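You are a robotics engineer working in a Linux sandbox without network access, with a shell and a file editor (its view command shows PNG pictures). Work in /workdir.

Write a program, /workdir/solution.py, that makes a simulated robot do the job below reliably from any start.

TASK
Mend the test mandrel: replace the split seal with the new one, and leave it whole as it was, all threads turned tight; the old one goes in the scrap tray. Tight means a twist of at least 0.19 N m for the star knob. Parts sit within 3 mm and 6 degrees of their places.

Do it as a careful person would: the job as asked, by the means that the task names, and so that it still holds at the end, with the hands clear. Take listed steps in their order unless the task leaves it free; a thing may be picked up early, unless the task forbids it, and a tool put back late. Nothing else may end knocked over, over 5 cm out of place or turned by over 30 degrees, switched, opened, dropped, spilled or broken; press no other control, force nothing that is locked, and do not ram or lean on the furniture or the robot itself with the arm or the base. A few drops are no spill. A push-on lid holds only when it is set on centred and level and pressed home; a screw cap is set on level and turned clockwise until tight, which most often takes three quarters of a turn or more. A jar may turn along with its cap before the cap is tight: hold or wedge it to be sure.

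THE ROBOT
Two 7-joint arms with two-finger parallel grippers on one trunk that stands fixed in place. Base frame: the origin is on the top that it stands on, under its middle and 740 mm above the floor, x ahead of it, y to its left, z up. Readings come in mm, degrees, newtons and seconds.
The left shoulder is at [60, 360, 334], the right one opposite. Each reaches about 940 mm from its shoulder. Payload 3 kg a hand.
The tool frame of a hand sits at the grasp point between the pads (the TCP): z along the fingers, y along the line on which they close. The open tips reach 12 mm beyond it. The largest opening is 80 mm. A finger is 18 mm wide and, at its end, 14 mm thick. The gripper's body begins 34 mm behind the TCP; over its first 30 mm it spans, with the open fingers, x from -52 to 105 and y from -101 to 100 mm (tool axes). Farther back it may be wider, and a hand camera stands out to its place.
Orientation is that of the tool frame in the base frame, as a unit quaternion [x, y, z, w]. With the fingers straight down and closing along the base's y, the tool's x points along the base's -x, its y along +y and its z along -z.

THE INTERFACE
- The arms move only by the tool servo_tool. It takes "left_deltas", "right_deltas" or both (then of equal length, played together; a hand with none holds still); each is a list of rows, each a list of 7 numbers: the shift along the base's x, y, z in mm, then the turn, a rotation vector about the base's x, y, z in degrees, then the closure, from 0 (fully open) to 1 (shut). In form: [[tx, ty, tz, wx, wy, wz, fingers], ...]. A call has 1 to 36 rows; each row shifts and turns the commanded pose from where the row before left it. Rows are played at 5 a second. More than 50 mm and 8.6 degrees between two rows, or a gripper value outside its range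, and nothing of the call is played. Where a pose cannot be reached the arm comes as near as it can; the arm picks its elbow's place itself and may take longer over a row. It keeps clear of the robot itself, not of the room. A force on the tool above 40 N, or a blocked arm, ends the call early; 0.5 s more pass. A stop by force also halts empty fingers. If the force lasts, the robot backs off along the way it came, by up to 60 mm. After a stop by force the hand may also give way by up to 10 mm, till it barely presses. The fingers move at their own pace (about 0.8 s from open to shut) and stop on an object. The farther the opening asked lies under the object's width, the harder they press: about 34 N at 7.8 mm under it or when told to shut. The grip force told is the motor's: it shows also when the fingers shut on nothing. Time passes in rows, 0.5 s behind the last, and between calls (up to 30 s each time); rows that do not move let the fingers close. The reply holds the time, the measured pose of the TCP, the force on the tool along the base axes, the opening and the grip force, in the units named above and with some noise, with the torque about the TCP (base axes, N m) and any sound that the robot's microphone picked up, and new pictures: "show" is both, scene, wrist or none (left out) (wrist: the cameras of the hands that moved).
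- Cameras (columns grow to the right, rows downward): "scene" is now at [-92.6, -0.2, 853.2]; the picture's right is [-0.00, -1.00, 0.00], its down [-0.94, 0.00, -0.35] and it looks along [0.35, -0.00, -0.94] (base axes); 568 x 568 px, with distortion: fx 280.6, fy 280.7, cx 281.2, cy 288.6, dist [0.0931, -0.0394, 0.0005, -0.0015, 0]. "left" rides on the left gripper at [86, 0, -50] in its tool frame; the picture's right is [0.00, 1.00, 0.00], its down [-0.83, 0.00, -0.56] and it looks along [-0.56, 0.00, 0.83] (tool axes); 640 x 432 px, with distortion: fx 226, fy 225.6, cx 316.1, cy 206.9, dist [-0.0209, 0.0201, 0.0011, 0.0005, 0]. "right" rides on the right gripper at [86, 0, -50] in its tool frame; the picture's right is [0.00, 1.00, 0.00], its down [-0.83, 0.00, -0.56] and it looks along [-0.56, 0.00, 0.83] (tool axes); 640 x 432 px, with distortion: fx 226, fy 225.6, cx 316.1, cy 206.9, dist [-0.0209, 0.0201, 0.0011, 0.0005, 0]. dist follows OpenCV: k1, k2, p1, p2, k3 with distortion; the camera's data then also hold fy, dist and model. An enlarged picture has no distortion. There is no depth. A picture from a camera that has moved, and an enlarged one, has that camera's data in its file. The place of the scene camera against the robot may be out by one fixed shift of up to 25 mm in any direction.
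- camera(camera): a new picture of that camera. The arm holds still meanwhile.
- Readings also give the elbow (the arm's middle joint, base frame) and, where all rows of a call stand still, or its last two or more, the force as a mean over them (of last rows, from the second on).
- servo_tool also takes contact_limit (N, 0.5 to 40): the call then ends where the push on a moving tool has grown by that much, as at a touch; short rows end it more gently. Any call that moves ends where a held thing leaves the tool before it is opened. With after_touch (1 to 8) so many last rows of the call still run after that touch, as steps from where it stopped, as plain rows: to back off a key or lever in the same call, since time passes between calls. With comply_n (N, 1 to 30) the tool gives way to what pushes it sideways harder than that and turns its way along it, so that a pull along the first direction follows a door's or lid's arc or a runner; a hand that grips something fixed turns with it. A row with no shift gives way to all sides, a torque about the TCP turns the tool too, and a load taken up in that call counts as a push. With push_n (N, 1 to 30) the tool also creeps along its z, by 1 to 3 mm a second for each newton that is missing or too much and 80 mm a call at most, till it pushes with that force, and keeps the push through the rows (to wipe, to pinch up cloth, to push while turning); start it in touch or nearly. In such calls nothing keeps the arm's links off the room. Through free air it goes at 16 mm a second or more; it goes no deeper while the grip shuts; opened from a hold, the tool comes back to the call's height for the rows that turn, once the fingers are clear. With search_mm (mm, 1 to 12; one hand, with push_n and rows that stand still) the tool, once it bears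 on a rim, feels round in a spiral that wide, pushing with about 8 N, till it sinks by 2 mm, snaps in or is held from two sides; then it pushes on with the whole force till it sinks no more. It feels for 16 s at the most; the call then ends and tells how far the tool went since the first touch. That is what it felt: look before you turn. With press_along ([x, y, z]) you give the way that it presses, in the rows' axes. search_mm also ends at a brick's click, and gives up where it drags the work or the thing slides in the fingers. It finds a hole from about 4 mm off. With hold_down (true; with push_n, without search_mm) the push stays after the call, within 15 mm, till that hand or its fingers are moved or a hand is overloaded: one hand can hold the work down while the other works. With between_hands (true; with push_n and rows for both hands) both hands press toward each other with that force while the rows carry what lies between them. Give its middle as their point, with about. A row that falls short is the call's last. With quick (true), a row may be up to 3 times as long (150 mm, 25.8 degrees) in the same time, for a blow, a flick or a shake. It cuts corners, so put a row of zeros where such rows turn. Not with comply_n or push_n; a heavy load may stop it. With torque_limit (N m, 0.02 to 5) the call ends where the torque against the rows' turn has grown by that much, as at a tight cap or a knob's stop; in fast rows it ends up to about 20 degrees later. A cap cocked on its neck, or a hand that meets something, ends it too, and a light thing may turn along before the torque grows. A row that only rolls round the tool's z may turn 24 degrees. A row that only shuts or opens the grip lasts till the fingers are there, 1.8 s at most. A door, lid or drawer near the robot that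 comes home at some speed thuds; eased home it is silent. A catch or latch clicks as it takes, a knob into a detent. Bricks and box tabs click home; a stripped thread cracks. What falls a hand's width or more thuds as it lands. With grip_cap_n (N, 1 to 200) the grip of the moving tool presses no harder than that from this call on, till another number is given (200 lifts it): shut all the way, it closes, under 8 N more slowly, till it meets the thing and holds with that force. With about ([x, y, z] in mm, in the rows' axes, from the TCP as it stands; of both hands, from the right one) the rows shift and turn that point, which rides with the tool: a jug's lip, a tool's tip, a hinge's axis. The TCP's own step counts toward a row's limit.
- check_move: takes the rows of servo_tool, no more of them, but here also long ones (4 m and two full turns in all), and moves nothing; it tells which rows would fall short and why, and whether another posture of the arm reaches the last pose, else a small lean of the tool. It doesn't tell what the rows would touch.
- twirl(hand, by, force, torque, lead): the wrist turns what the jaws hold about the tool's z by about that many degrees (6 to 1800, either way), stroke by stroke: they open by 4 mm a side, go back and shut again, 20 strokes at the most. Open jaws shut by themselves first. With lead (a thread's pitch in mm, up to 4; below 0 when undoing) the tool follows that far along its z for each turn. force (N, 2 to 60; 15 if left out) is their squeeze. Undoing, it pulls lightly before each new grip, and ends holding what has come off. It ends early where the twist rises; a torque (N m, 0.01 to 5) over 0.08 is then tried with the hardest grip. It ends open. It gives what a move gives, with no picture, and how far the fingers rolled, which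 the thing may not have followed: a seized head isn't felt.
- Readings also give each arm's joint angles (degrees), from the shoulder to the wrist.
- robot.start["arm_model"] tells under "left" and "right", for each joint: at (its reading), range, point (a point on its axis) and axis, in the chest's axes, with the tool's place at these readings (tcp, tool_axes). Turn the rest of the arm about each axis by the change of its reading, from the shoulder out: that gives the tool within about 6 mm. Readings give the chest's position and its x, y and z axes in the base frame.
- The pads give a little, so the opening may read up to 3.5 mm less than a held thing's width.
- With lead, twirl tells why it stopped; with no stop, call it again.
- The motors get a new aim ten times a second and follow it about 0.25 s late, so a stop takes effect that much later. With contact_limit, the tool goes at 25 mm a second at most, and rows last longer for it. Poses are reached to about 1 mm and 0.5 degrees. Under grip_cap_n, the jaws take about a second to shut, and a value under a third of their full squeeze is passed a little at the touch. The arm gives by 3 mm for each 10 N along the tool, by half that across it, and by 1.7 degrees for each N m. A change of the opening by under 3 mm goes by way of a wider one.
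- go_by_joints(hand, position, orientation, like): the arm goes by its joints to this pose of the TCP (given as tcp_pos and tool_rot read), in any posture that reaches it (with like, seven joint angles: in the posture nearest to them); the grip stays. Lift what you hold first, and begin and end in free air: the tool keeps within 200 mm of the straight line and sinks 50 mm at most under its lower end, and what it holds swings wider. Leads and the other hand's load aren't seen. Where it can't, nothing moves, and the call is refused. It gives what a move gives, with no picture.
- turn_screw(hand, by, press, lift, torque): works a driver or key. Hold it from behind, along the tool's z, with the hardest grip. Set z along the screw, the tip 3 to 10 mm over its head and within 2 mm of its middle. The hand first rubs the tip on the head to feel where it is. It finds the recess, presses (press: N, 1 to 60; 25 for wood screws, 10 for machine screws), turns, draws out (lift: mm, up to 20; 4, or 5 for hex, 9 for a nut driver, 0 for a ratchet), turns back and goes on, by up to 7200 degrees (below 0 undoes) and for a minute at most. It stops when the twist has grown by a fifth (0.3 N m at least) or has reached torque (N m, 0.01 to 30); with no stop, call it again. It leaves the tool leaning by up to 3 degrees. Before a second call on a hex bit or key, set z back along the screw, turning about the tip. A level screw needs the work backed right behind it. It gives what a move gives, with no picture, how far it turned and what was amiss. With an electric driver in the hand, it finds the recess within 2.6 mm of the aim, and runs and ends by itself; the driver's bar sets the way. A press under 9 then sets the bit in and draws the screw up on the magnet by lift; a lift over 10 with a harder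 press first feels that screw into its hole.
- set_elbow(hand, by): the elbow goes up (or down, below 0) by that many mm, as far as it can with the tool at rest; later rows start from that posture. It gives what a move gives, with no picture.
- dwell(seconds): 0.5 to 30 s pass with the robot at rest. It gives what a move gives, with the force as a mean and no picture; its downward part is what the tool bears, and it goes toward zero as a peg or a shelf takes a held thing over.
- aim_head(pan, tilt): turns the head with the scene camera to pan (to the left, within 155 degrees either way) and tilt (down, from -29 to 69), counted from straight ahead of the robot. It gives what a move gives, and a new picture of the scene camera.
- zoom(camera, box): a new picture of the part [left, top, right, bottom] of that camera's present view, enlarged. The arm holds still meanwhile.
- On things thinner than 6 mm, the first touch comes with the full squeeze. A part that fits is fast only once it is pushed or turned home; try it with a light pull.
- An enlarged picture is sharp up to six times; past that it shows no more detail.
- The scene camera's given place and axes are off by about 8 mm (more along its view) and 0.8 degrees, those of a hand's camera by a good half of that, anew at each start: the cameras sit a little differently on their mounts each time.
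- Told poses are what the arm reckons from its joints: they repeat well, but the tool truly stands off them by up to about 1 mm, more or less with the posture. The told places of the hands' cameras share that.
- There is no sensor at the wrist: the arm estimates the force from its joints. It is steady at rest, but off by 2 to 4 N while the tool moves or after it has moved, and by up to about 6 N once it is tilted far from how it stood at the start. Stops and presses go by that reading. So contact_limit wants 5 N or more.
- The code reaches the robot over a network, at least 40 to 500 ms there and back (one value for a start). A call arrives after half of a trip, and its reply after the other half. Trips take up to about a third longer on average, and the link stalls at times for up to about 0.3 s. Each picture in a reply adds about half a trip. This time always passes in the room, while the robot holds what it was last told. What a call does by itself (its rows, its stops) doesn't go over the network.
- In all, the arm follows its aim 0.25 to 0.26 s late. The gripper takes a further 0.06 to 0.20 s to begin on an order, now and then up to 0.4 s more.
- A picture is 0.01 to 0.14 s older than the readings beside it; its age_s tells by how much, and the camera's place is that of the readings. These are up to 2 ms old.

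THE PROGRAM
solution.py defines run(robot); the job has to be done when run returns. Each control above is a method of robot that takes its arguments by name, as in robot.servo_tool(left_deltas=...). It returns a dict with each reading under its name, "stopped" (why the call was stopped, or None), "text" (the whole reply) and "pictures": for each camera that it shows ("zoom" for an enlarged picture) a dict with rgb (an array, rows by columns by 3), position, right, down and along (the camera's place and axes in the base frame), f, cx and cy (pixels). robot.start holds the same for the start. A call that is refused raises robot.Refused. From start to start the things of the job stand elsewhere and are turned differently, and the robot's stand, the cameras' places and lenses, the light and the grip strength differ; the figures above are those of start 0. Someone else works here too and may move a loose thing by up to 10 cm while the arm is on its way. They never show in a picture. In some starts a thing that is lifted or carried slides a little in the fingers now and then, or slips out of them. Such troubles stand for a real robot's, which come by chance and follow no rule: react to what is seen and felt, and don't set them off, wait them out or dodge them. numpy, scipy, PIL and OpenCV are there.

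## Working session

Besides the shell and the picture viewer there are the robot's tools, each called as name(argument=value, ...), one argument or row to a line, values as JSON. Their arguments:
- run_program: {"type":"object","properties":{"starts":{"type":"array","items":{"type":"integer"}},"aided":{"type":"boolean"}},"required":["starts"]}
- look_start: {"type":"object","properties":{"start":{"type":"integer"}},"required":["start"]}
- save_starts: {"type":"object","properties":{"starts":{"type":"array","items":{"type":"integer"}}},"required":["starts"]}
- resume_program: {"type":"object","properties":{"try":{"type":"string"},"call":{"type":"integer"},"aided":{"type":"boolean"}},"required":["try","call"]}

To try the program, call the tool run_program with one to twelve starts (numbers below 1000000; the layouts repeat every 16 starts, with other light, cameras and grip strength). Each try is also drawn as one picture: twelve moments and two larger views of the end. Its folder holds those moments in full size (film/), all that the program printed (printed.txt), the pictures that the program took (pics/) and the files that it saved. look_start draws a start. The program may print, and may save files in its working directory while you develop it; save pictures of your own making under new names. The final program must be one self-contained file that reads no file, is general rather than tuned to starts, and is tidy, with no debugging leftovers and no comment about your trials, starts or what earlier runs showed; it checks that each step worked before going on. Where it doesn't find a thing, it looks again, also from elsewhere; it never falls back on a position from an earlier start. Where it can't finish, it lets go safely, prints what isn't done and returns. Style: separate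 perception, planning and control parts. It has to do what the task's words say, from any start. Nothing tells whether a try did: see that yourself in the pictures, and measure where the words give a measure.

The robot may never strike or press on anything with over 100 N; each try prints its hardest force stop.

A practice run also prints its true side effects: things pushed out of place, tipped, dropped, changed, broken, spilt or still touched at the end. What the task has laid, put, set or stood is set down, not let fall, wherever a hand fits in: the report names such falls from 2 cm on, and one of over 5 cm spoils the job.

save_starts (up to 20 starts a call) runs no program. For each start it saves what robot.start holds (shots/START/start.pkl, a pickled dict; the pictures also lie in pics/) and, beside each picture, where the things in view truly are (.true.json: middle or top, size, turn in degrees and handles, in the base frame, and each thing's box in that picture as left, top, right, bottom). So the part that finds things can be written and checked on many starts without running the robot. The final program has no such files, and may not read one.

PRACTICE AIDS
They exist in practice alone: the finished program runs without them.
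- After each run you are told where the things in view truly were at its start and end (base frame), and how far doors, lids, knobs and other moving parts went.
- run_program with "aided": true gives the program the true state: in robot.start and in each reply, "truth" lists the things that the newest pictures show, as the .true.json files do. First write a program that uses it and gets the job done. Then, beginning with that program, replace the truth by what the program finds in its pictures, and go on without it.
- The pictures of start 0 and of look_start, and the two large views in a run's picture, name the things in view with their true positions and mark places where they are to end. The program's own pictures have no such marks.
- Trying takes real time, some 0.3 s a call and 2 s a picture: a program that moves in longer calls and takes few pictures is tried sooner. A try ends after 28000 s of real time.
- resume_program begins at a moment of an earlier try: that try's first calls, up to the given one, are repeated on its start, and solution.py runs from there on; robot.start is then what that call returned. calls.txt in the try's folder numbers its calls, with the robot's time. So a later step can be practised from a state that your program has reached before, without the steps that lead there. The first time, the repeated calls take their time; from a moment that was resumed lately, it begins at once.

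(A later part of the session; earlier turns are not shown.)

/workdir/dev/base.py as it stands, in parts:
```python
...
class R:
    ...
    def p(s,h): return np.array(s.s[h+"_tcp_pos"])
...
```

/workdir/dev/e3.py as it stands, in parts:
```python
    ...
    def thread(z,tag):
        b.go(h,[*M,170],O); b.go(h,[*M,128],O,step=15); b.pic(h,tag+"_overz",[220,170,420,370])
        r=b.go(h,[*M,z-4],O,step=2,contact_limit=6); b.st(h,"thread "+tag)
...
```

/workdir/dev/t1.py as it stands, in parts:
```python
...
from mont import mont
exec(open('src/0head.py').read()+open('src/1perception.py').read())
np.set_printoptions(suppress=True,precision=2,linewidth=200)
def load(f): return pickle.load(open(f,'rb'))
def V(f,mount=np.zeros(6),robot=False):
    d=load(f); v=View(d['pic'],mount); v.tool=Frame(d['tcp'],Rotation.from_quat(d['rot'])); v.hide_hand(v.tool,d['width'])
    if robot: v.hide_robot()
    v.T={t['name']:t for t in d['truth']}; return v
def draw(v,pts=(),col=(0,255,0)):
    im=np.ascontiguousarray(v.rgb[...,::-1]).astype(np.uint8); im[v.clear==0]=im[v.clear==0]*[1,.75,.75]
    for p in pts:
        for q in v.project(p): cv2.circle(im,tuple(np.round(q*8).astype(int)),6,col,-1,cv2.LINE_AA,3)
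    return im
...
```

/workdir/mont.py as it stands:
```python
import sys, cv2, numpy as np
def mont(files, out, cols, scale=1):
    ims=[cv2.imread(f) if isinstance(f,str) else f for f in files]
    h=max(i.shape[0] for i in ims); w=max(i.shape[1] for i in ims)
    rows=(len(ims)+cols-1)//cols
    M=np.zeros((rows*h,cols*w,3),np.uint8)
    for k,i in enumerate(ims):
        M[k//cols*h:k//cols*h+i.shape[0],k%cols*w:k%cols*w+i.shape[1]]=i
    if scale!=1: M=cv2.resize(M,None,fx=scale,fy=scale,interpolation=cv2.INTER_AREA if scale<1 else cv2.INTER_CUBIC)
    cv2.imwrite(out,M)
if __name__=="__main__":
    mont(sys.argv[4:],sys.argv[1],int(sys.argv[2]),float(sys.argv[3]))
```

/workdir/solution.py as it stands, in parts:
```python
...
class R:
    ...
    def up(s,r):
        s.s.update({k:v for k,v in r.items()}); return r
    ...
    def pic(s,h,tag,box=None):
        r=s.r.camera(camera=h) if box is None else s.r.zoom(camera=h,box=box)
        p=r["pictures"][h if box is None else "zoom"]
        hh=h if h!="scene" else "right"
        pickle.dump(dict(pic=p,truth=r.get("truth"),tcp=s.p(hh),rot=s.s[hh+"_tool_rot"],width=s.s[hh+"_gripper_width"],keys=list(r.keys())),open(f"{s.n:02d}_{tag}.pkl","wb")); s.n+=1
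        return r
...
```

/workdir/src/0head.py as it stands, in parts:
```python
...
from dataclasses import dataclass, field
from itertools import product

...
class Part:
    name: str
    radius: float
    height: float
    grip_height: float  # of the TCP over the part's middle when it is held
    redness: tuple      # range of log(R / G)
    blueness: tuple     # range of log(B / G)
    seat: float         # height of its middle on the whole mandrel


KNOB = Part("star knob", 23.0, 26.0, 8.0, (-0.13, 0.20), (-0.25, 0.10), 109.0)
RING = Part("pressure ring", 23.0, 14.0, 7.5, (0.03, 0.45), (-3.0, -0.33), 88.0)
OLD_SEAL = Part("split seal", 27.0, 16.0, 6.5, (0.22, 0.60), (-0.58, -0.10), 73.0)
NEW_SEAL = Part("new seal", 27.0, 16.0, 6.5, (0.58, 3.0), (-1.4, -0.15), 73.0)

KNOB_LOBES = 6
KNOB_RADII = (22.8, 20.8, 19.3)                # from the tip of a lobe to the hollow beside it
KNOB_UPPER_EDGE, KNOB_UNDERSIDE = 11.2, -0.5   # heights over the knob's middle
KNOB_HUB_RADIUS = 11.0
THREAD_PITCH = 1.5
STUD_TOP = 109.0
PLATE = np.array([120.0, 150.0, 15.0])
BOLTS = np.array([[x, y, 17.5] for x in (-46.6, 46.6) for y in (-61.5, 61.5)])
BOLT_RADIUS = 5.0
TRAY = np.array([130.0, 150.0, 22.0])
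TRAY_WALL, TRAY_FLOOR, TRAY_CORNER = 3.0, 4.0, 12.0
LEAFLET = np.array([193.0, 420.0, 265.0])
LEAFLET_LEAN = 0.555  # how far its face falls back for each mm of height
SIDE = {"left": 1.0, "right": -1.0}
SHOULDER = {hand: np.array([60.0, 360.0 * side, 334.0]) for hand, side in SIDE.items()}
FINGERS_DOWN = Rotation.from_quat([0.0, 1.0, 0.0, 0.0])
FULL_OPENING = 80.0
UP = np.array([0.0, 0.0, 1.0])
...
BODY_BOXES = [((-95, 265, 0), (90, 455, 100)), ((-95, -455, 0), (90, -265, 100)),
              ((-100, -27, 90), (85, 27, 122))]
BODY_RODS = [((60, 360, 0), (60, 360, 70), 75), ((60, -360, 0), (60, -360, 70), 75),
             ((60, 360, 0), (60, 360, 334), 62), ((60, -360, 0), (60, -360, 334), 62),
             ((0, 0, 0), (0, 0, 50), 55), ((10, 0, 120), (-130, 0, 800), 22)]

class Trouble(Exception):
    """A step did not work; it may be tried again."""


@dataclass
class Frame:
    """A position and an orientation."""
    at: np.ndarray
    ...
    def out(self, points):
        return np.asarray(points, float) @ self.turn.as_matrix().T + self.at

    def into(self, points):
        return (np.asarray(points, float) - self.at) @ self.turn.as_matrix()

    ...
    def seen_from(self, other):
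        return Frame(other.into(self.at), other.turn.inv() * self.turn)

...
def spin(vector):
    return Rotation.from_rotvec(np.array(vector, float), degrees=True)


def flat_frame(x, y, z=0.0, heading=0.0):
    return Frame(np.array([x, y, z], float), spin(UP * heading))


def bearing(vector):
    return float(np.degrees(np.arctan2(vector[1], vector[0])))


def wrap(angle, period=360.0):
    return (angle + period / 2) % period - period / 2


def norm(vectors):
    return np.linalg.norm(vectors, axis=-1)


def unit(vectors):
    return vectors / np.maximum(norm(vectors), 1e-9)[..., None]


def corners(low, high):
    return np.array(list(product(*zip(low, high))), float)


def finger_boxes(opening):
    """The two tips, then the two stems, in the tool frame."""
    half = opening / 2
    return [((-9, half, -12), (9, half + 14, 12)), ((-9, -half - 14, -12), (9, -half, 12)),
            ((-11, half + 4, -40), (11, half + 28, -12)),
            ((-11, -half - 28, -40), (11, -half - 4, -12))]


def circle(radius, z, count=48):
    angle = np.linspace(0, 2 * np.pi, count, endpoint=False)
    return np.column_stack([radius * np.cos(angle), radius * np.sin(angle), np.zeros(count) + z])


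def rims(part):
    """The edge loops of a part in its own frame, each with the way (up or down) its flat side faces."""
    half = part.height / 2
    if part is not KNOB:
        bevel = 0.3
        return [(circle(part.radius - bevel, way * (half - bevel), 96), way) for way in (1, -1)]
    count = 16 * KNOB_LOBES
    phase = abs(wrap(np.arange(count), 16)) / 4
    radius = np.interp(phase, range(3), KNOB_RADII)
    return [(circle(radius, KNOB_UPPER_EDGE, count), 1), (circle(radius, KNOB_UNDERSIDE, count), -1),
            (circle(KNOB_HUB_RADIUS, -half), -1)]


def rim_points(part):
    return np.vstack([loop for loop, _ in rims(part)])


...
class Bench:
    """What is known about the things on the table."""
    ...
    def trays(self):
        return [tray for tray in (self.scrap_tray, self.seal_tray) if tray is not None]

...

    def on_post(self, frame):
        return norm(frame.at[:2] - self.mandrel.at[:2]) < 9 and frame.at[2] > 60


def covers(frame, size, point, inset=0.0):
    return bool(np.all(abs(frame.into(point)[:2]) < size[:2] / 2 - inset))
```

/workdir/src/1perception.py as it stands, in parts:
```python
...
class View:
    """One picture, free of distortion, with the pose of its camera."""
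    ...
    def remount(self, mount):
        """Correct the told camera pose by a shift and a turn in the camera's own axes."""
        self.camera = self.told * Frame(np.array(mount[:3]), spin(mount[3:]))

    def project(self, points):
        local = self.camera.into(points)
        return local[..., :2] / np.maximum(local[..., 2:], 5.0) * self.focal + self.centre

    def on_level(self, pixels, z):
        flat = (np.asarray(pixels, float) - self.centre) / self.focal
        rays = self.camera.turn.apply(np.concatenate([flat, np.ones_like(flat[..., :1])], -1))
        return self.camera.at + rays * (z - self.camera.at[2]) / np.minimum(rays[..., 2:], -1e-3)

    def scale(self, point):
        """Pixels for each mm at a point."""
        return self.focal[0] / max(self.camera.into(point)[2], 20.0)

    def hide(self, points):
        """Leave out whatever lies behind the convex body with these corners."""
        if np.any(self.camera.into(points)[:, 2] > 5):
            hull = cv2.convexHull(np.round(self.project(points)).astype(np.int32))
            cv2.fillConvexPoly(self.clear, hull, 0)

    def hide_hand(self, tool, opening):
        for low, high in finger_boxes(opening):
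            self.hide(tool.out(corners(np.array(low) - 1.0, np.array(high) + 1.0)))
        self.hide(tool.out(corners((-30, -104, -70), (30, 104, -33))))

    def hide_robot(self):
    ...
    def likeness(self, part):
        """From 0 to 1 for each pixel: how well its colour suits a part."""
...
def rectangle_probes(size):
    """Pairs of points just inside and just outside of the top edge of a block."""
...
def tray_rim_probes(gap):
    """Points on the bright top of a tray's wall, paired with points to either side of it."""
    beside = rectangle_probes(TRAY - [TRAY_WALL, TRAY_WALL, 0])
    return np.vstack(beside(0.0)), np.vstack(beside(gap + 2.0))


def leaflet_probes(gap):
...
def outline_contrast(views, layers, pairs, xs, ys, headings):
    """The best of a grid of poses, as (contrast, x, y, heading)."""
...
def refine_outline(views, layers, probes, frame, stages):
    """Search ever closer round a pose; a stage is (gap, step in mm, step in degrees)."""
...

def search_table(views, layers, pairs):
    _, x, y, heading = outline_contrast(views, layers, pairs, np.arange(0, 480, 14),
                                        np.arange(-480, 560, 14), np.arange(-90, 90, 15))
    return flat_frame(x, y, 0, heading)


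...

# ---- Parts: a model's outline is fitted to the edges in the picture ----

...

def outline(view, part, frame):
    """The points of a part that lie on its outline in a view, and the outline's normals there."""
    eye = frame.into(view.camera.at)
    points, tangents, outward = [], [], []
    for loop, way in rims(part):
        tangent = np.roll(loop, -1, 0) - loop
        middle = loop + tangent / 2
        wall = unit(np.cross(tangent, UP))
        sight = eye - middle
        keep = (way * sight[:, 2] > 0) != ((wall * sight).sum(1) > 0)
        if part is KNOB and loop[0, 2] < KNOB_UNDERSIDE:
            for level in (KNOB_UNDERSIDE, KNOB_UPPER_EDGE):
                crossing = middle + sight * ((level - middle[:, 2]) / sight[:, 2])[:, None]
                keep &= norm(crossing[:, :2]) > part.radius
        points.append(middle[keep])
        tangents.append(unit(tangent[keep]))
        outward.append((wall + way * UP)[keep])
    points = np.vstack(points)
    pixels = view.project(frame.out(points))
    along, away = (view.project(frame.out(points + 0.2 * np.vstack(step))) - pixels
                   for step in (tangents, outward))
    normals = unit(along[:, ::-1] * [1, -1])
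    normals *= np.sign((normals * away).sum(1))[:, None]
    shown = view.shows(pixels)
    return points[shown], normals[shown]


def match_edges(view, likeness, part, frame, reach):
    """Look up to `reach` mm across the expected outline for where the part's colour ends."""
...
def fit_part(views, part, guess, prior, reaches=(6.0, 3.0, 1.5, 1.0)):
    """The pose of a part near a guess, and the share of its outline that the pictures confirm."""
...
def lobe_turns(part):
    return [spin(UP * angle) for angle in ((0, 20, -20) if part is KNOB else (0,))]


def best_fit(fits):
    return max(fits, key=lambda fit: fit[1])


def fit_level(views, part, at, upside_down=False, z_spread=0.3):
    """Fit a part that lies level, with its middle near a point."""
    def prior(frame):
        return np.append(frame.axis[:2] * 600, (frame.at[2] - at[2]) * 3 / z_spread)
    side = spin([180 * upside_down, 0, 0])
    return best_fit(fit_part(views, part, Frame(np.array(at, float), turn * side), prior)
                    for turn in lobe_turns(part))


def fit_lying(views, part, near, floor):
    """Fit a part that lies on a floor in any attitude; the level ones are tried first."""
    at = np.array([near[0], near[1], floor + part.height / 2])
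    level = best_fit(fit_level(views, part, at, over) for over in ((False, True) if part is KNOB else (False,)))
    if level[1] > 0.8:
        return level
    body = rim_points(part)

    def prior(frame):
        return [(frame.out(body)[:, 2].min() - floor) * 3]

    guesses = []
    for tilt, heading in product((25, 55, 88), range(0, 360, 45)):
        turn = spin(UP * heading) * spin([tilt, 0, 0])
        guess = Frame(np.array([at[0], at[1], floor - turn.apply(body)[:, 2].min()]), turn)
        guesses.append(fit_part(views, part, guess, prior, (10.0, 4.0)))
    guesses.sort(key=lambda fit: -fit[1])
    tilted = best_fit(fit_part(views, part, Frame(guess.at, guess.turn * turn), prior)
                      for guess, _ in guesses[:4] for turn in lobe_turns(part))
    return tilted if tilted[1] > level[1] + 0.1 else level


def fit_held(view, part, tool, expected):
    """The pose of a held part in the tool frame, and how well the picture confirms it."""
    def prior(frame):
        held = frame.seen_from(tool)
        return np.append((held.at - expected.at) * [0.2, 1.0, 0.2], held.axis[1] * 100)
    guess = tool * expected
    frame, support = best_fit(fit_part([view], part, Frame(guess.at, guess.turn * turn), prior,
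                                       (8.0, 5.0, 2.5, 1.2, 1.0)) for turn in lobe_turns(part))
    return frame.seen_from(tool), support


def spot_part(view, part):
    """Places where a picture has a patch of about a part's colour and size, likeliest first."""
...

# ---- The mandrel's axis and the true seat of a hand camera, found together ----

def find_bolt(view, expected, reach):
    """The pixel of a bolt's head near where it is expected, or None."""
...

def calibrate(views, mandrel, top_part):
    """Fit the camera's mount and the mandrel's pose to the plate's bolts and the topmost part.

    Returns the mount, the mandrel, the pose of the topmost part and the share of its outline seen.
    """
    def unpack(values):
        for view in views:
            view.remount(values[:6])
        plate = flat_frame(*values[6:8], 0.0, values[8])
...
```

```bash
cd /workdir && cat > dev/t5.py <<'EOF'
exec(open('dev/t1.py').read().split('if __name__')[0])
cs=[V(f'runs/006_start2/{n}.pkl') for n in ('02_k0','03_k0z','04_k90','05_k90z','07_k180')]
c=cs[0].T['star knob']['centre']
mount,pl,top,sup=calibrate(cs,flat_frame(c[0],c[1]),KNOB); print(mount,pl.at,top.at,top.heading,sup)
N={KNOB:'star knob',RING:'pressure ring',OLD_SEAL:'split seal',NEW_SEAL:'seal'}
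ims=[]
D='runs/008_start2/'
for n,P in [('../007_start2/04_heldz',KNOB),('04_ring_heldz',RING),('09_old_heldz',OLD_SEAL),('17_new_heldz',NEW_SEAL),('18_new_overz',NEW_SEAL),('22_ring2_heldz',RING),('23_ring_overz',RING),('27_knob2_heldz',KNOB),('28_knob_overz',KNOB)]:
    v=V(D+n+'.pkl',mount); t=time.time()
    exp=Frame(np.array([0,0,P.grip_height]),FINGERS_DOWN*spin(UP*30))
    h,su=fit_held(v,P,v.tool,exp); f=v.tool*h; T=v.T.get(N[P],{})
    print(n,h.at,'tilt %.1f'%f.tilt,'head %.1f'%f.heading,'%.2f'%su,f.at-T.get('centre',0),T.get('tilt'),T.get('yaw'),'%.2f'%(time.time()-t))
    ims.append(draw(v,[f.out(outline(v,P,f)[0])]))
for n,P in [('01_knob_downz',KNOB),('25_knob2_prez',KNOB),('02_ring_prez',RING),('06_ring_downz',RING),('20_ring2_prez',RING),('24_ringon',RING),('07_old_prez',OLD_SEAL),('12_old_downz',OLD_SEAL),('15_new_prez',NEW_SEAL),('19_newon',NEW_SEAL),('37_end',KNOB)]:
    v=V(D+n+'.pkl',mount); t=time.time(); T=v.T.get(N[P],{})
    if not T: print(n,'no truth'); continue
    f,su=fit_lying([v],P,np.array(T['centre'])+[2,-3,0],T['foot_top_z'][0])
    print(n,'tilt %.1f'%f.tilt,'head %.1f'%f.heading,'%.2f'%su,f.at-T.get('centre',0),T.get('tilt'),T.get('yaw'),'%.2f'%(time.time()-t),[p[:2].round() for p in spot_part(v,P)],T['centre'])
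    ims.append(draw(v,[f.out(outline(v,P,f)[0])]))
mont(ims,'pics/m.png',4,0.6)
EOF
python3 dev/t5.py
```

```text
[-0.99  0.03 -2.01 -0.27  0.19  0.14] [196.1   79.49   0.  ] [196.06  79.46 108.73] 30.241995186949755 0.7729166666666667
../007_start2/04_heldz [ 2.01 -0.7   9.36] tilt 1.7 head 150.4 0.84 [ 1.18 -1.78 -0.07] 1 91.0 0.14
04_ring_heldz [ 0.42 -1.07  7.01] tilt 0.2 head 119.9 0.99 [ 0.77 -0.6  -0.81] 0 -90.0 0.05
09_old_heldz [ 0.49 -0.82  6.86] tilt 0.5 head 120.2 0.99 [ 1.4  -0.65 -0.96] 1 -89.0 0.06
17_new_heldz [ 0.16 -0.86  6.88] tilt 0.3 head 119.9 0.99 [ 0.76 -0.02  0.02] 1 -49.0 0.04
18_new_overz [ 0.44 -0.77  6.68] tilt 0.3 head 119.9 0.99 [ 0.95 -0.34 -0.48] 0 -49.0 0.03
22_ring2_heldz [5.2  1.61 2.63] tilt 0.4 head 120.4 0.20 [-16.63  -5.69 160.87] 0 -89.0 0.06
23_ring_overz [1.03 0.04 6.45] tilt 10.7 head 120.4 0.09 [-138.43  218.68  114.85] 0 -89.0 0.06
27_knob2_heldz [ 1.55 -0.87  7.79] tilt 1.9 head 150.7 0.71 [ 0.96 -2.76  1.12] 0 91.0 0.20
28_knob_overz [ 1.96 -0.34  7.75] tilt 2.0 head 151.2 0.66 [ 0.67 -3.23  0.55] 1 91.0 0.19
01_knob_downz tilt 0.0 head 31.2 0.97 [0.31 0.38 0.08] 0 91.0 0.26 [array([302., -49.]), array([259.,  -1.])] [301.0, -49.0, 13.0]
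25_knob2_prez tilt 0.0 head 31.2 0.98 [ 0.46  0.07 -0.01] 0 91.0 0.28 [array([302., -50.])] [301.0, -49.0, 13.0]
02_ring_prez tilt 0.1 head -0.7 0.99 [ 0.85 -0.62 -0.02] 0 -90.0 0.05 [] [195.0, 80.0, 88.0]
06_ring_downz tilt 0.0 head -33.6 1.00 [ 0.79 -0.41 -0.  ] 0 -90.0 0.03 [array([ 323., -140.])] [321.0, -140.0, 7.0]
20_ring2_prez tilt 0.0 head -14.6 1.00 [ 0.78 -0.05 -0.  ] 0 -90.0 0.04 [array([ 323., -140.])] [321.0, -140.0, 7.0]
24_ringon tilt 0.0 head 0.0 0.00 [ 2. -3.  0.] 0 -89.0 0.11 [] [334.0, -140.0, 7.0]
07_old_prez tilt 0.0 head -0.5 0.92 [ 1.25 -0.49 -0.02] 0 -90.0 0.05 [] [195.0, 80.0, 73.0]
12_old_downz tilt 0.1 head -11.8 0.98 [ 0.96 -0.06 -0.02] 0 -90.0 0.07 [array([ 223., -146.])] [223.0, -150.0, 12.0]
15_new_prez tilt 0.1 head -15.1 1.00 [ 0.79 -0.81 -0.02] 0 -49.0 0.03 [array([333.,  93.])] [334.0, 93.0, 8.0]
19_newon tilt 0.0 head -9.0 0.91 [ 0.8  -0.28 -0.01] 0 -45.0 0.03 [] [195.0, 80.0, 73.0]
37_end tilt 180.0 head 6.4 0.26 [ 7.6  11.41  0.  ] 0 55.0 1.63 [array([168., 122.]), array([202.,  86.])] [195.0, 80.0, 109.0]
```

View /workdir/pics/m.png

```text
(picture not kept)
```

```bash
cd /workdir && cat > dev/t6.py <<'EOF'
exec(open('dev/t1.py').read().split('if __name__')[0])
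mount=np.array([-0.99,0.03,-2.01,-0.27,0.19,0.14])
D='runs/008_start2/';P=KNOB
for KNOB_HUB_RADIUS in (9,9.5,10,10.5,11,12,10):
  ims=[]
  for n in ['../007_start2/04_heldz','27_knob2_heldz','28_knob_overz']:
    v=V(D+n+'.pkl',mount)
    exp=Frame(np.array([0,0,P.grip_height]),FINGERS_DOWN*spin(UP*30))
    h,su=fit_held(v,P,v.tool,exp); f=v.tool*h; T=v.T['star knob']
    print(KNOB_HUB_RADIUS,h.at,'tilt %.1f'%f.tilt,'head %.1f'%f.heading,'%.2f'%su,f.at-T.get('centre',0),T.get('tilt'),T.get('yaw'),load(D+n+'.pkl')['width'])
    ims.append(draw(v,[f.out(outline(v,P,f)[0])]))
mont(ims[1:],'pics/m.png',2,1)
EOF
python3 dev/t6.py
```

```text
9 [ 2.02 -0.71  9.36] tilt 1.7 head 150.4 0.84 [ 1.19 -1.79 -0.06] 1 91.0 45.2
9 [ 1.53 -0.86  7.8 ] tilt 1.9 head 150.8 0.71 [ 0.95 -2.74  1.1 ] 0 91.0 45.2
9 [-1.3  -0.38  8.82] tilt 0.4 head 151.5 0.69 [ 0.72  0.04 -0.52] 1 91.0 45.2
9.5 [ 2.02 -0.71  9.36] tilt 1.7 head 150.4 0.84 [ 1.19 -1.79 -0.06] 1 91.0 45.2
9.5 [ 1.53 -0.86  7.8 ] tilt 1.9 head 150.8 0.71 [ 0.95 -2.74  1.1 ] 0 91.0 45.2
9.5 [-1.3  -0.38  8.82] tilt 0.4 head 151.5 0.69 [ 0.72  0.04 -0.52] 1 91.0 45.2
10 [ 2.11 -0.71  9.31] tilt 1.7 head 150.4 0.84 [ 1.19 -1.88 -0.01] 1 91.0 45.2
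10 [ 1.55 -0.86  7.79] tilt 1.9 head 150.7 0.71 [ 0.95 -2.76  1.11] 0 91.0 45.2
10 [-1.29 -0.36  8.82] tilt 0.4 head 151.3 0.68 [ 0.7   0.03 -0.51] 1 91.0 45.2
10.5 [ 2.04 -0.73  9.34] tilt 1.7 head 150.4 0.84 [ 1.2  -1.81 -0.05] 1 91.0 45.2
10.5 [ 1.54 -0.86  7.8 ] tilt 1.9 head 150.8 0.71 [ 0.95 -2.75  1.1 ] 0 91.0 45.2
10.5 [ 1.96 -0.32  7.74] tilt 2.0 head 91.3 0.66 [ 0.65 -3.23  0.55] 1 91.0 45.2
11 [ 2.02 -0.69  9.36] tilt 1.7 head 150.4 0.84 [ 1.17 -1.79 -0.07] 1 91.0 45.2
11 [ 1.54 -0.86  7.8 ] tilt 1.9 head 150.8 0.71 [ 0.95 -2.75  1.1 ] 0 91.0 45.2
11 [-0.57 -0.38  8.37] tilt 0.5 head 91.4 0.72 [ 0.72 -0.69 -0.07] 1 91.0 45.2
12 [ 2.17 -0.73  9.28] tilt 1.7 head 90.4 0.78 [ 1.21 -1.94  0.01] 1 91.0 45.2
12 [-0.01 -0.74  8.77] tilt 3.4 head 151.3 0.68 [ 0.82 -1.2   0.13] 0 91.0 45.2
12 [-1.43 -0.36  8.9 ] tilt 0.5 head 91.3 0.76 [ 0.7   0.17 -0.59] 1 91.0 45.2
10 [ 2.11 -0.71  9.31] tilt 1.7 head 150.4 0.84 [ 1.19 -1.88 -0.01] 1 91.0 45.2
10 [ 1.55 -0.86  7.79] tilt 1.9 head 150.7 0.71 [ 0.95 -2.76  1.11] 0 91.0 45.2
10 [-1.29 -0.36  8.82] tilt 0.4 head 151.3 0.68 [ 0.7   0.03 -0.51] 1 91.0 45.2
```

View /workdir/pics/m.png

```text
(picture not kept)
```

```bash
cd /workdir && python3 - <<'EOF'
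h=open('src/0head.py').read()
h=h.replace("KNOB_HUB_RADIUS = 11.0","KNOB_HUB_RADIUS = 12.6")
a=h.index("def rims(part)");b=h.index("def rim_points")
h=h[:a]+'''def knob_radius(points):
    """How far the knob reaches out in the direction of each point."""
    angle = np.degrees(np.arctan2(points[:, 1], points[:, 0]))
    return np.interp(abs(wrap(angle, 360 / KNOB_LOBES)), np.linspace(0, 180 / KNOB_LOBES, 3), KNOB_RADII)


def rims(part):
    """The edge loops of a part in its own frame, each with the way (up or down) its flat side faces."""
    half = part.height / 2
    if part is not KNOB:
        bevel = 0.3
        return [(circle(part.radius - bevel, way * (half - bevel), 96), way) for way in (1, -1)]
    radius = knob_radius(circle(1, 0, 96))
    return [(circle(radius, KNOB_UPPER_EDGE, 96), 1), (circle(radius, KNOB_UNDERSIDE, 96), -1),
            (circle(KNOB_HUB_RADIUS, -half), -1)]


'''+h[b:]
open('src/0head.py','w').write(h)
p=open('src/1perception.py').read()
p=p.replace("keep &= norm(crossing[:, :2]) > part.radius","keep &= norm(crossing[:, :2]) > knob_radius(crossing)")
p=p.replace('''        points.append(middle[keep])
''','''        elif part is KNOB and way < 0:
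            keep &= norm((middle + sight * ((-part.height / 2 - middle[:, 2]) / sight[:, 2])[:, None])[:, :2]) > KNOB_HUB_RADIUS
        points.append(middle[keep])
''')
open('src/1perception.py','w').write(p)
EOF
sed -i 's/(9,9.5,10,10.5,11,12,10)/(11,11.5,12.5,13,12)/' dev/t6.py; python3 dev/t6.py
```

```text
11 [ 2.26 -0.79  8.46] tilt 2.1 head 149.8 0.91 [ 1.27 -2.03  0.83] 1 91.0 45.2
11 [ 0.92 -0.87  7.22] tilt 2.4 head 89.6 0.95 [ 0.96 -2.13  1.68] 0 91.0 45.2
11 [ 1.33 -0.36  7.1 ] tilt 2.2 head 150.8 0.92 [ 0.69 -2.6   1.19] 1 91.0 45.2
11.5 [ 0.84 -0.67  9.4 ] tilt 0.8 head 150.4 0.91 [ 1.15 -0.61 -0.1 ] 1 91.0 45.2
11.5 [-0.39 -0.73  8.05] tilt 1.1 head 90.8 0.95 [ 0.82 -0.83  0.85] 0 91.0 45.2
11.5 [-0.22 -0.38  8.13] tilt 0.9 head 91.2 0.86 [ 0.71 -1.05  0.17] 1 91.0 45.2
12.5 [-1.77 -0.59 11.12] tilt 1.9 head 150.9 0.87 [ 1.05  2.   -1.82] 1 91.0 45.2
12.5 [-2.79 -0.63  9.55] tilt 1.3 head 151.5 0.89 [ 0.72  1.58 -0.66] 0 91.0 45.2
12.5 [-2.77 -0.36  9.75] tilt 1.7 head 151.4 0.86 [ 0.7   1.51 -1.44] 1 91.0 45.2
13 [-3.44 -0.64 12.29] tilt 3.7 head 90.9 0.87 [ 1.09  3.67 -2.98] 1 91.0 45.2
13 [-4.03 -0.44 10.31] tilt 2.5 head 152.2 0.82 [ 0.53  2.82 -1.41] 0 91.0 45.2
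13 [-4.39 -0.42 10.82] tilt 3.3 head 151.7 0.84 [ 0.77  3.13 -2.5 ] 1 91.0 45.2
12 [-0.45 -0.64 10.25] tilt 0.7 head 150.9 0.88 [ 1.11  0.68 -0.95] 1 91.0 45.2
12 [-1.56 -0.67  8.78] tilt 0.2 head 151.1 0.91 [0.76 0.34 0.12] 0 91.0 45.2
12 [-1.5  -0.37  8.95] tilt 0.5 head 151.4 0.89 [ 0.71  0.24 -0.64] 1 91.0 45.2
```

```bash
cd /workdir && python3 - <<'EOF'
h=open('src/0head.py').read()
h=h.replace("KNOB_HUB_RADIUS = 12.6","KNOB_HUB_RADIUS = 11.8")
h=h.replace('''THREAD_PITCH = 1.5
STUD_TOP = 109.0
''','''THREAD_PITCH = 1.5
STUD_TOP = 109.0
TIGHT, TIGHTENING_TORQUE = 0.19, 0.30          # N m
''')
h=h.replace('''class Trouble(Exception):
    """A step did not work; it may be tried again."""
''','''class Trouble(Exception):
    """A step did not work; it may be tried again."""


class NoWay(Trouble):
    """The hand cannot get to where it is wanted."""
''')
h=h.replace("from itertools import product","from itertools import islice, product")
h=h.replace('''    def on_post(self, frame):
        return norm(frame.at[:2] - self.mandrel.at[:2]) < 9 and frame.at[2] > 60
''','''    def on_post(self, point):
        return norm(point[:2] - self.mandrel.at[:2]) < 20 and point[2] > 60

    def stack(self):
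        """The parts on the mandrel's post, from the bottom up."""
        return sorted((part for part, frame in self.parts.items() if self.on_post(frame.at)),
                      key=lambda part: part.seat)

    def column_height(self):
        return max([STUD_TOP] + [self.parts[part].at[2] + part.height / 2 for part in self.stack()])


@dataclass
class Load:
    """A part in the fingers, with its pose in the tool frame."""
    part: Part
    frame: Frame
''')
h=h.replace('''    seat: float         # height of its middle on the whole mandrel
''','''    seat: float         # height of its middle on the whole mandrel

    @property
    def opening(self):
        """How far the fingers are opened to go round it."""
        return 2 * self.radius + 7
''')
open('src/0head.py','w').write(h)

p=open('src/1perception.py').read()
a=p.index("def search_table(");b=p.index("# ---- Parts: a model")
p=p[:a]+'''def search_table(views, layers, pairs, last, steps=(14, 14), headings=range(-90, 90, 15)):
    """A rough pose: anywhere on the table, or within a hand's move of where the thing was last."""
    low, high = ((0, -480), (500, 560)) if last is None else (last.at[:2] - 125, last.at[:2] + 125)
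    xs, ys = (np.arange(*span) for span in zip(low, high, steps))
    _, x, y, heading = outline_contrast(views, layers, pairs, xs, ys, headings)
    return flat_frame(x, y, 0, heading)


def best_fit(fits):
    return max(fits, key=lambda fit: fit[1])


def find_plate(views):
    layers = [-np.minimum(view.redness, 0.05) / 0.08 for view in views]
    probes = rectangle_probes(PLATE)
    rough = search_table(views, layers, probes(11.0), None)
    frame, score = best_fit(refine_outline(views, layers, probes, rough * flat_frame(0, 0, 0, quarter),
                                           [(7.0, 3.5, 3.0), (4.0, 1.2, 1.0)]) for quarter in (0, 90))
    return frame if score > 0.45 else None


def yellowness(view):
    return np.clip(-view.blueness - view.redness - 0.15, 0, 0.4) / 0.2


def find_tray(views, yellow, last):
    """Find a tray roughly by the colour of its floor, then exactly by its bright rim."""
    shine = [(view.light + view.redness) / 0.12 for view in views]
    colour = [yellowness(view) if yellow else bright * 0.3 - 4 * yellowness(view)
              for view, bright in zip(views, shine)]
    floor = rectangle_probes(TRAY * [1, 1, 0])(24.0)[0], rectangle_probes(TRAY)(12.0)[1]
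    near, steps = search_table(views, colour, floor, last).at, np.arange(-24, 25, 3.0)
    _, x, y, heading = outline_contrast(views, shine, tray_rim_probes(3.0), near[0] + steps,
                                        near[1] + steps, range(-90, 90, 3))
    frame, rim = best_fit(refine_outline(views, shine, tray_rim_probes, guess,
                                         [(2.0, 1.2, 1.0), (1.5, 0.4, 0.3)])
                          for guess in (flat_frame(x, y, 0, heading), last) if guess is not None)
    fill = outline_contrast(views, colour, floor, frame.at[:1], frame.at[1:2], [frame.heading])[0]
    return frame if rim > 0.2 and fill > 0.1 and rim + fill / 3 > 0.45 else None


def find_leaflet(views, last):
    light = [view.light / 0.15 for view in views]
    paper = [cv2.morphologyEx(layer, cv2.MORPH_CLOSE, np.ones((5, 5))) for layer in light]
    rough = search_table(views, paper, leaflet_probes(9.0), last, (7, 16), range(-39, 40, 3))
    frame, score = refine_outline(views, light, leaflet_probes, rough, [(6.0, 3.5, 0.8), (4.0, 1.2, 0.3)])
    if last is not None and refine_outline(views, light, leaflet_probes, last, [(4.0, 1.2, 0.3)])[1] > score - 0.15:
        return last
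    return frame if score > 0.6 else None


def leaflet_corners(leaflet):
    half, top = LEAFLET[1] / 2 + 2, LEAFLET[2] + 4
    return leaflet.out([(x, y, z) for y in (-half, half)
                        for x, z in ((0, 0), (top * LEAFLET_LEAN, top), (LEAFLET[0], 0))])


'''+p[b:]
p=p.replace('''def best_fit(fits):
    return max(fits, key=lambda fit: fit[1])


def fit_level''','''def fit_level''')
a=p.index("        if part is KNOB and loop[0, 2] < KNOB_UNDERSIDE");b=p.index("        points.append(middle[keep])")
p=p[:a]+'''        if part is KNOB and way < 0:
            keep &= ~within_knob(middle, sight)
'''+p[b:]
p=p.replace('''def outline(view, part, frame):''','''def within_knob(points, sight):
    """Which points of a lower edge of the knob are seen against, or hidden by, the rest of it."""
    def at_level(z):
        return (points + sight * ((z - points[:, 2]) / sight[:, 2])[:, None])[:, :2]
    if points[0, 2] > KNOB_UNDERSIDE - 1:
        return norm(at_level(-KNOB.height / 2)) < KNOB_HUB_RADIUS
    return np.any([norm(at_level(z)) < knob_radius(at_level(z)) for z in (KNOB_UNDERSIDE, KNOB_UPPER_EDGE)], 0)


def outline(view, part, frame):''')
p=p.replace('''def fit_held(view, part, tool, expected):''','''def fit_on_post(views, part, mandrel):
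    """Fit a part that is on the post: on its seat, or else hung up anywhere above it."""
    seat = mandrel.at + UP * part.seat
    seated = fit_level(views, part, seat, z_spread=2.0)
    if seated[1] > 0.8:
        return seated

    def prior(frame):
        return np.append((frame.at - seat)[:2] * 0.5, frame.axis[:2] * 10)

    higher = best_fit(fit_part(views, part, Frame(seat + UP * rise, turn), prior, (8.0, 5.0, 2.5, 1.2, 1.0))
                      for rise in range(5, int(STUD_TOP + 15 - part.seat), 7) for turn in lobe_turns(part))
    return higher if higher[1] > seated[1] + 0.1 else seated


def fit_held(view, part, tool, expected):''')
p=p.replace('''# ---- The mandrel's axis and''','''def find_part(views, part, bench):
    """The pose of a part that lies loose, where it was last or elsewhere; None if it is not seen."""
    places = [bench.parts[part].at] if part in bench.parts else []
    places += [place for view in views for place in spot_part(view, part)[:3]]
    for fit in (fit_resting, fit_lying):
        for place in places:
            frame, support = fit(views, part, place, bench.floor(place))
            if support > 0.7:
                return frame
    return None


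def update_bench(bench, views, parts):
    """Bring the bench up to date with wide pictures. Returns those of the parts that are seen."""
    bench.leaflet = find_leaflet(views, bench.leaflet) or bench.leaflet
    for view in views:
        if bench.leaflet:
            view.hide(leaflet_corners(bench.leaflet))
    bench.mandrel = bench.mandrel or find_plate(views)
    bench.scrap_tray = find_tray(views, True, bench.scrap_tray) or bench.scrap_tray
    bench.seal_tray = find_tray(views, False, bench.seal_tray) or bench.seal_tray
    if bench.mandrel is None:
        return set()
    for view in views:
        view.hide(bench.mandrel.out(np.vstack([circle(28, 30), circle(26, bench.column_height())])))
    found = {part: find_part(views, part, bench) for part in parts}
    bench.parts.update({part: frame for part, frame in found.items() if frame})
    return {part for part, frame in found.items() if frame}


# ---- The mandrel's axis and''')
a=p.index("def calibrate(")
p=p[:a]+'''def sight_axis(view, mandrel):
    """The foot of the mandrel's axis as it appears from the arm's present posture."""
    found = [(bolt, find_bolt(view, bolt, 4)) for bolt in mandrel.out(BOLTS)]
    shifts = [view.on_level(pixel, bolt[2]) - bolt for bolt, pixel in found if pixel is not None]
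    return mandrel.at + sum(shifts) / (len(shifts) + 0.5)


def calibrate(views, mandrel, doubt, top_part):
    """Fit the camera's mount and the mandrel's pose to the plate's bolts and the topmost part.

    `doubt` is how far off the given mandrel may be. Returns the mount and the mandrel.
    """
    def unpack(values):
        for view in views:
            view.remount(values[:6])
        plate = flat_frame(*(mandrel.at[:2] + values[6:8]), 0.0, mandrel.heading + values[8])
        return plate, flat_frame(*(plate.at[:2] + values[9:11]), seat + values[11], values[12])

    def residuals(values, bolts, edges):
        plate, top = unpack(values)
        misses = np.ravel([(view.project(plate.out(bolt)) - pixel) / view.scale(plate.at) / 0.4
                           for view, bolt, pixel in bolts])
        return np.concatenate([np.sign(misses) * np.sqrt(2 * np.log1p(misses ** 2)), values / spreads]
                              + [0.25 * e.residuals(top, 0.4) for e in edges])

    seat = top_part.seat if top_part else 0.0
    play = 0.1 if top_part is KNOB else 0.4
    spreads = np.array([3, 3, 8, 0.3, 0.3, 0.3, doubt, doubt, doubt / 3, play, play, 0.4, 1e3])
    values = np.zeros(len(spreads))
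    for bolt_reach, edge_reach in ((18, None), (5, None), (3, 2.5), (3, 1.0)):
        plate, top = unpack(values)
        bolts = [(view, bolt, find_bolt(view, plate.out(bolt), bolt_reach)) for view in views for bolt in BOLTS]
        bolts = [found for found in bolts if found[2] is not None]
        if len(bolts) < len(views) + 2:
            raise Trouble("the bolts of the mandrel's plate are not seen")
        edges = []
        if edge_reach and top_part:
            top, _ = fit_level(views[-1:], top_part, top.at, z_spread=3.0)
            values[12] = top.heading
            edges = [match_edges(view, view.likeness(top_part), top_part, top, edge_reach) for view in views]
        values = least_squares(residuals, values, args=(bolts, edges), max_nfev=40).x
    return values[:6], unpack(values)[0]


'''
a=p.index("def fit_lying(");b=p.index("    if level[1] > 0.8:")
p=p[:a]+'''def fit_resting(views, part, near, floor):
    """Fit a part that lies flat on a floor, either way up."""
    at = np.array([near[0], near[1], floor + part.height / 2])
    upright = fit_level(views, part, at)
    if part is not KNOB or upright[1] > 0.85:
        return upright
    return best_fit([upright, fit_level(views, part, at, upside_down=True)])


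def fit_lying(views, part, near, floor):
    """Fit a part that lies on a floor in any attitude; the flat ones are tried first."""
    level = fit_resting(views, part, near, floor)
'''+p[b:]
p=p.replace("guess = Frame(np.array([at[0], at[1], floor - turn","guess = Frame(np.array([near[0], near[1], floor - turn")
open('src/1perception.py','w').write(p)
EOF
cat > src/2planning.py <<'EOF'
# ======================================================================================
# Planning
# A pose of a hand is [x, y, z, yaw, pitch]: fingers down, turned by yaw (which is not
# wrapped, so that it tells how far the wrist is wound up), then leaned about the line on
# which the fingers close. A pitch above 0 lifts the hand's camera.
# ======================================================================================

WRIST_RANGE = (-200.0, 110.0)
WRIST_LENGTH, WRIST_OFFSET = 207.0, 88.0
FOLDED_REACH, FULL_REACH = 218.0, 700.0  # from the shoulder to the wrist
CAMERA_DOWN = 34.0                       # the pitch at which the camera looks straight down
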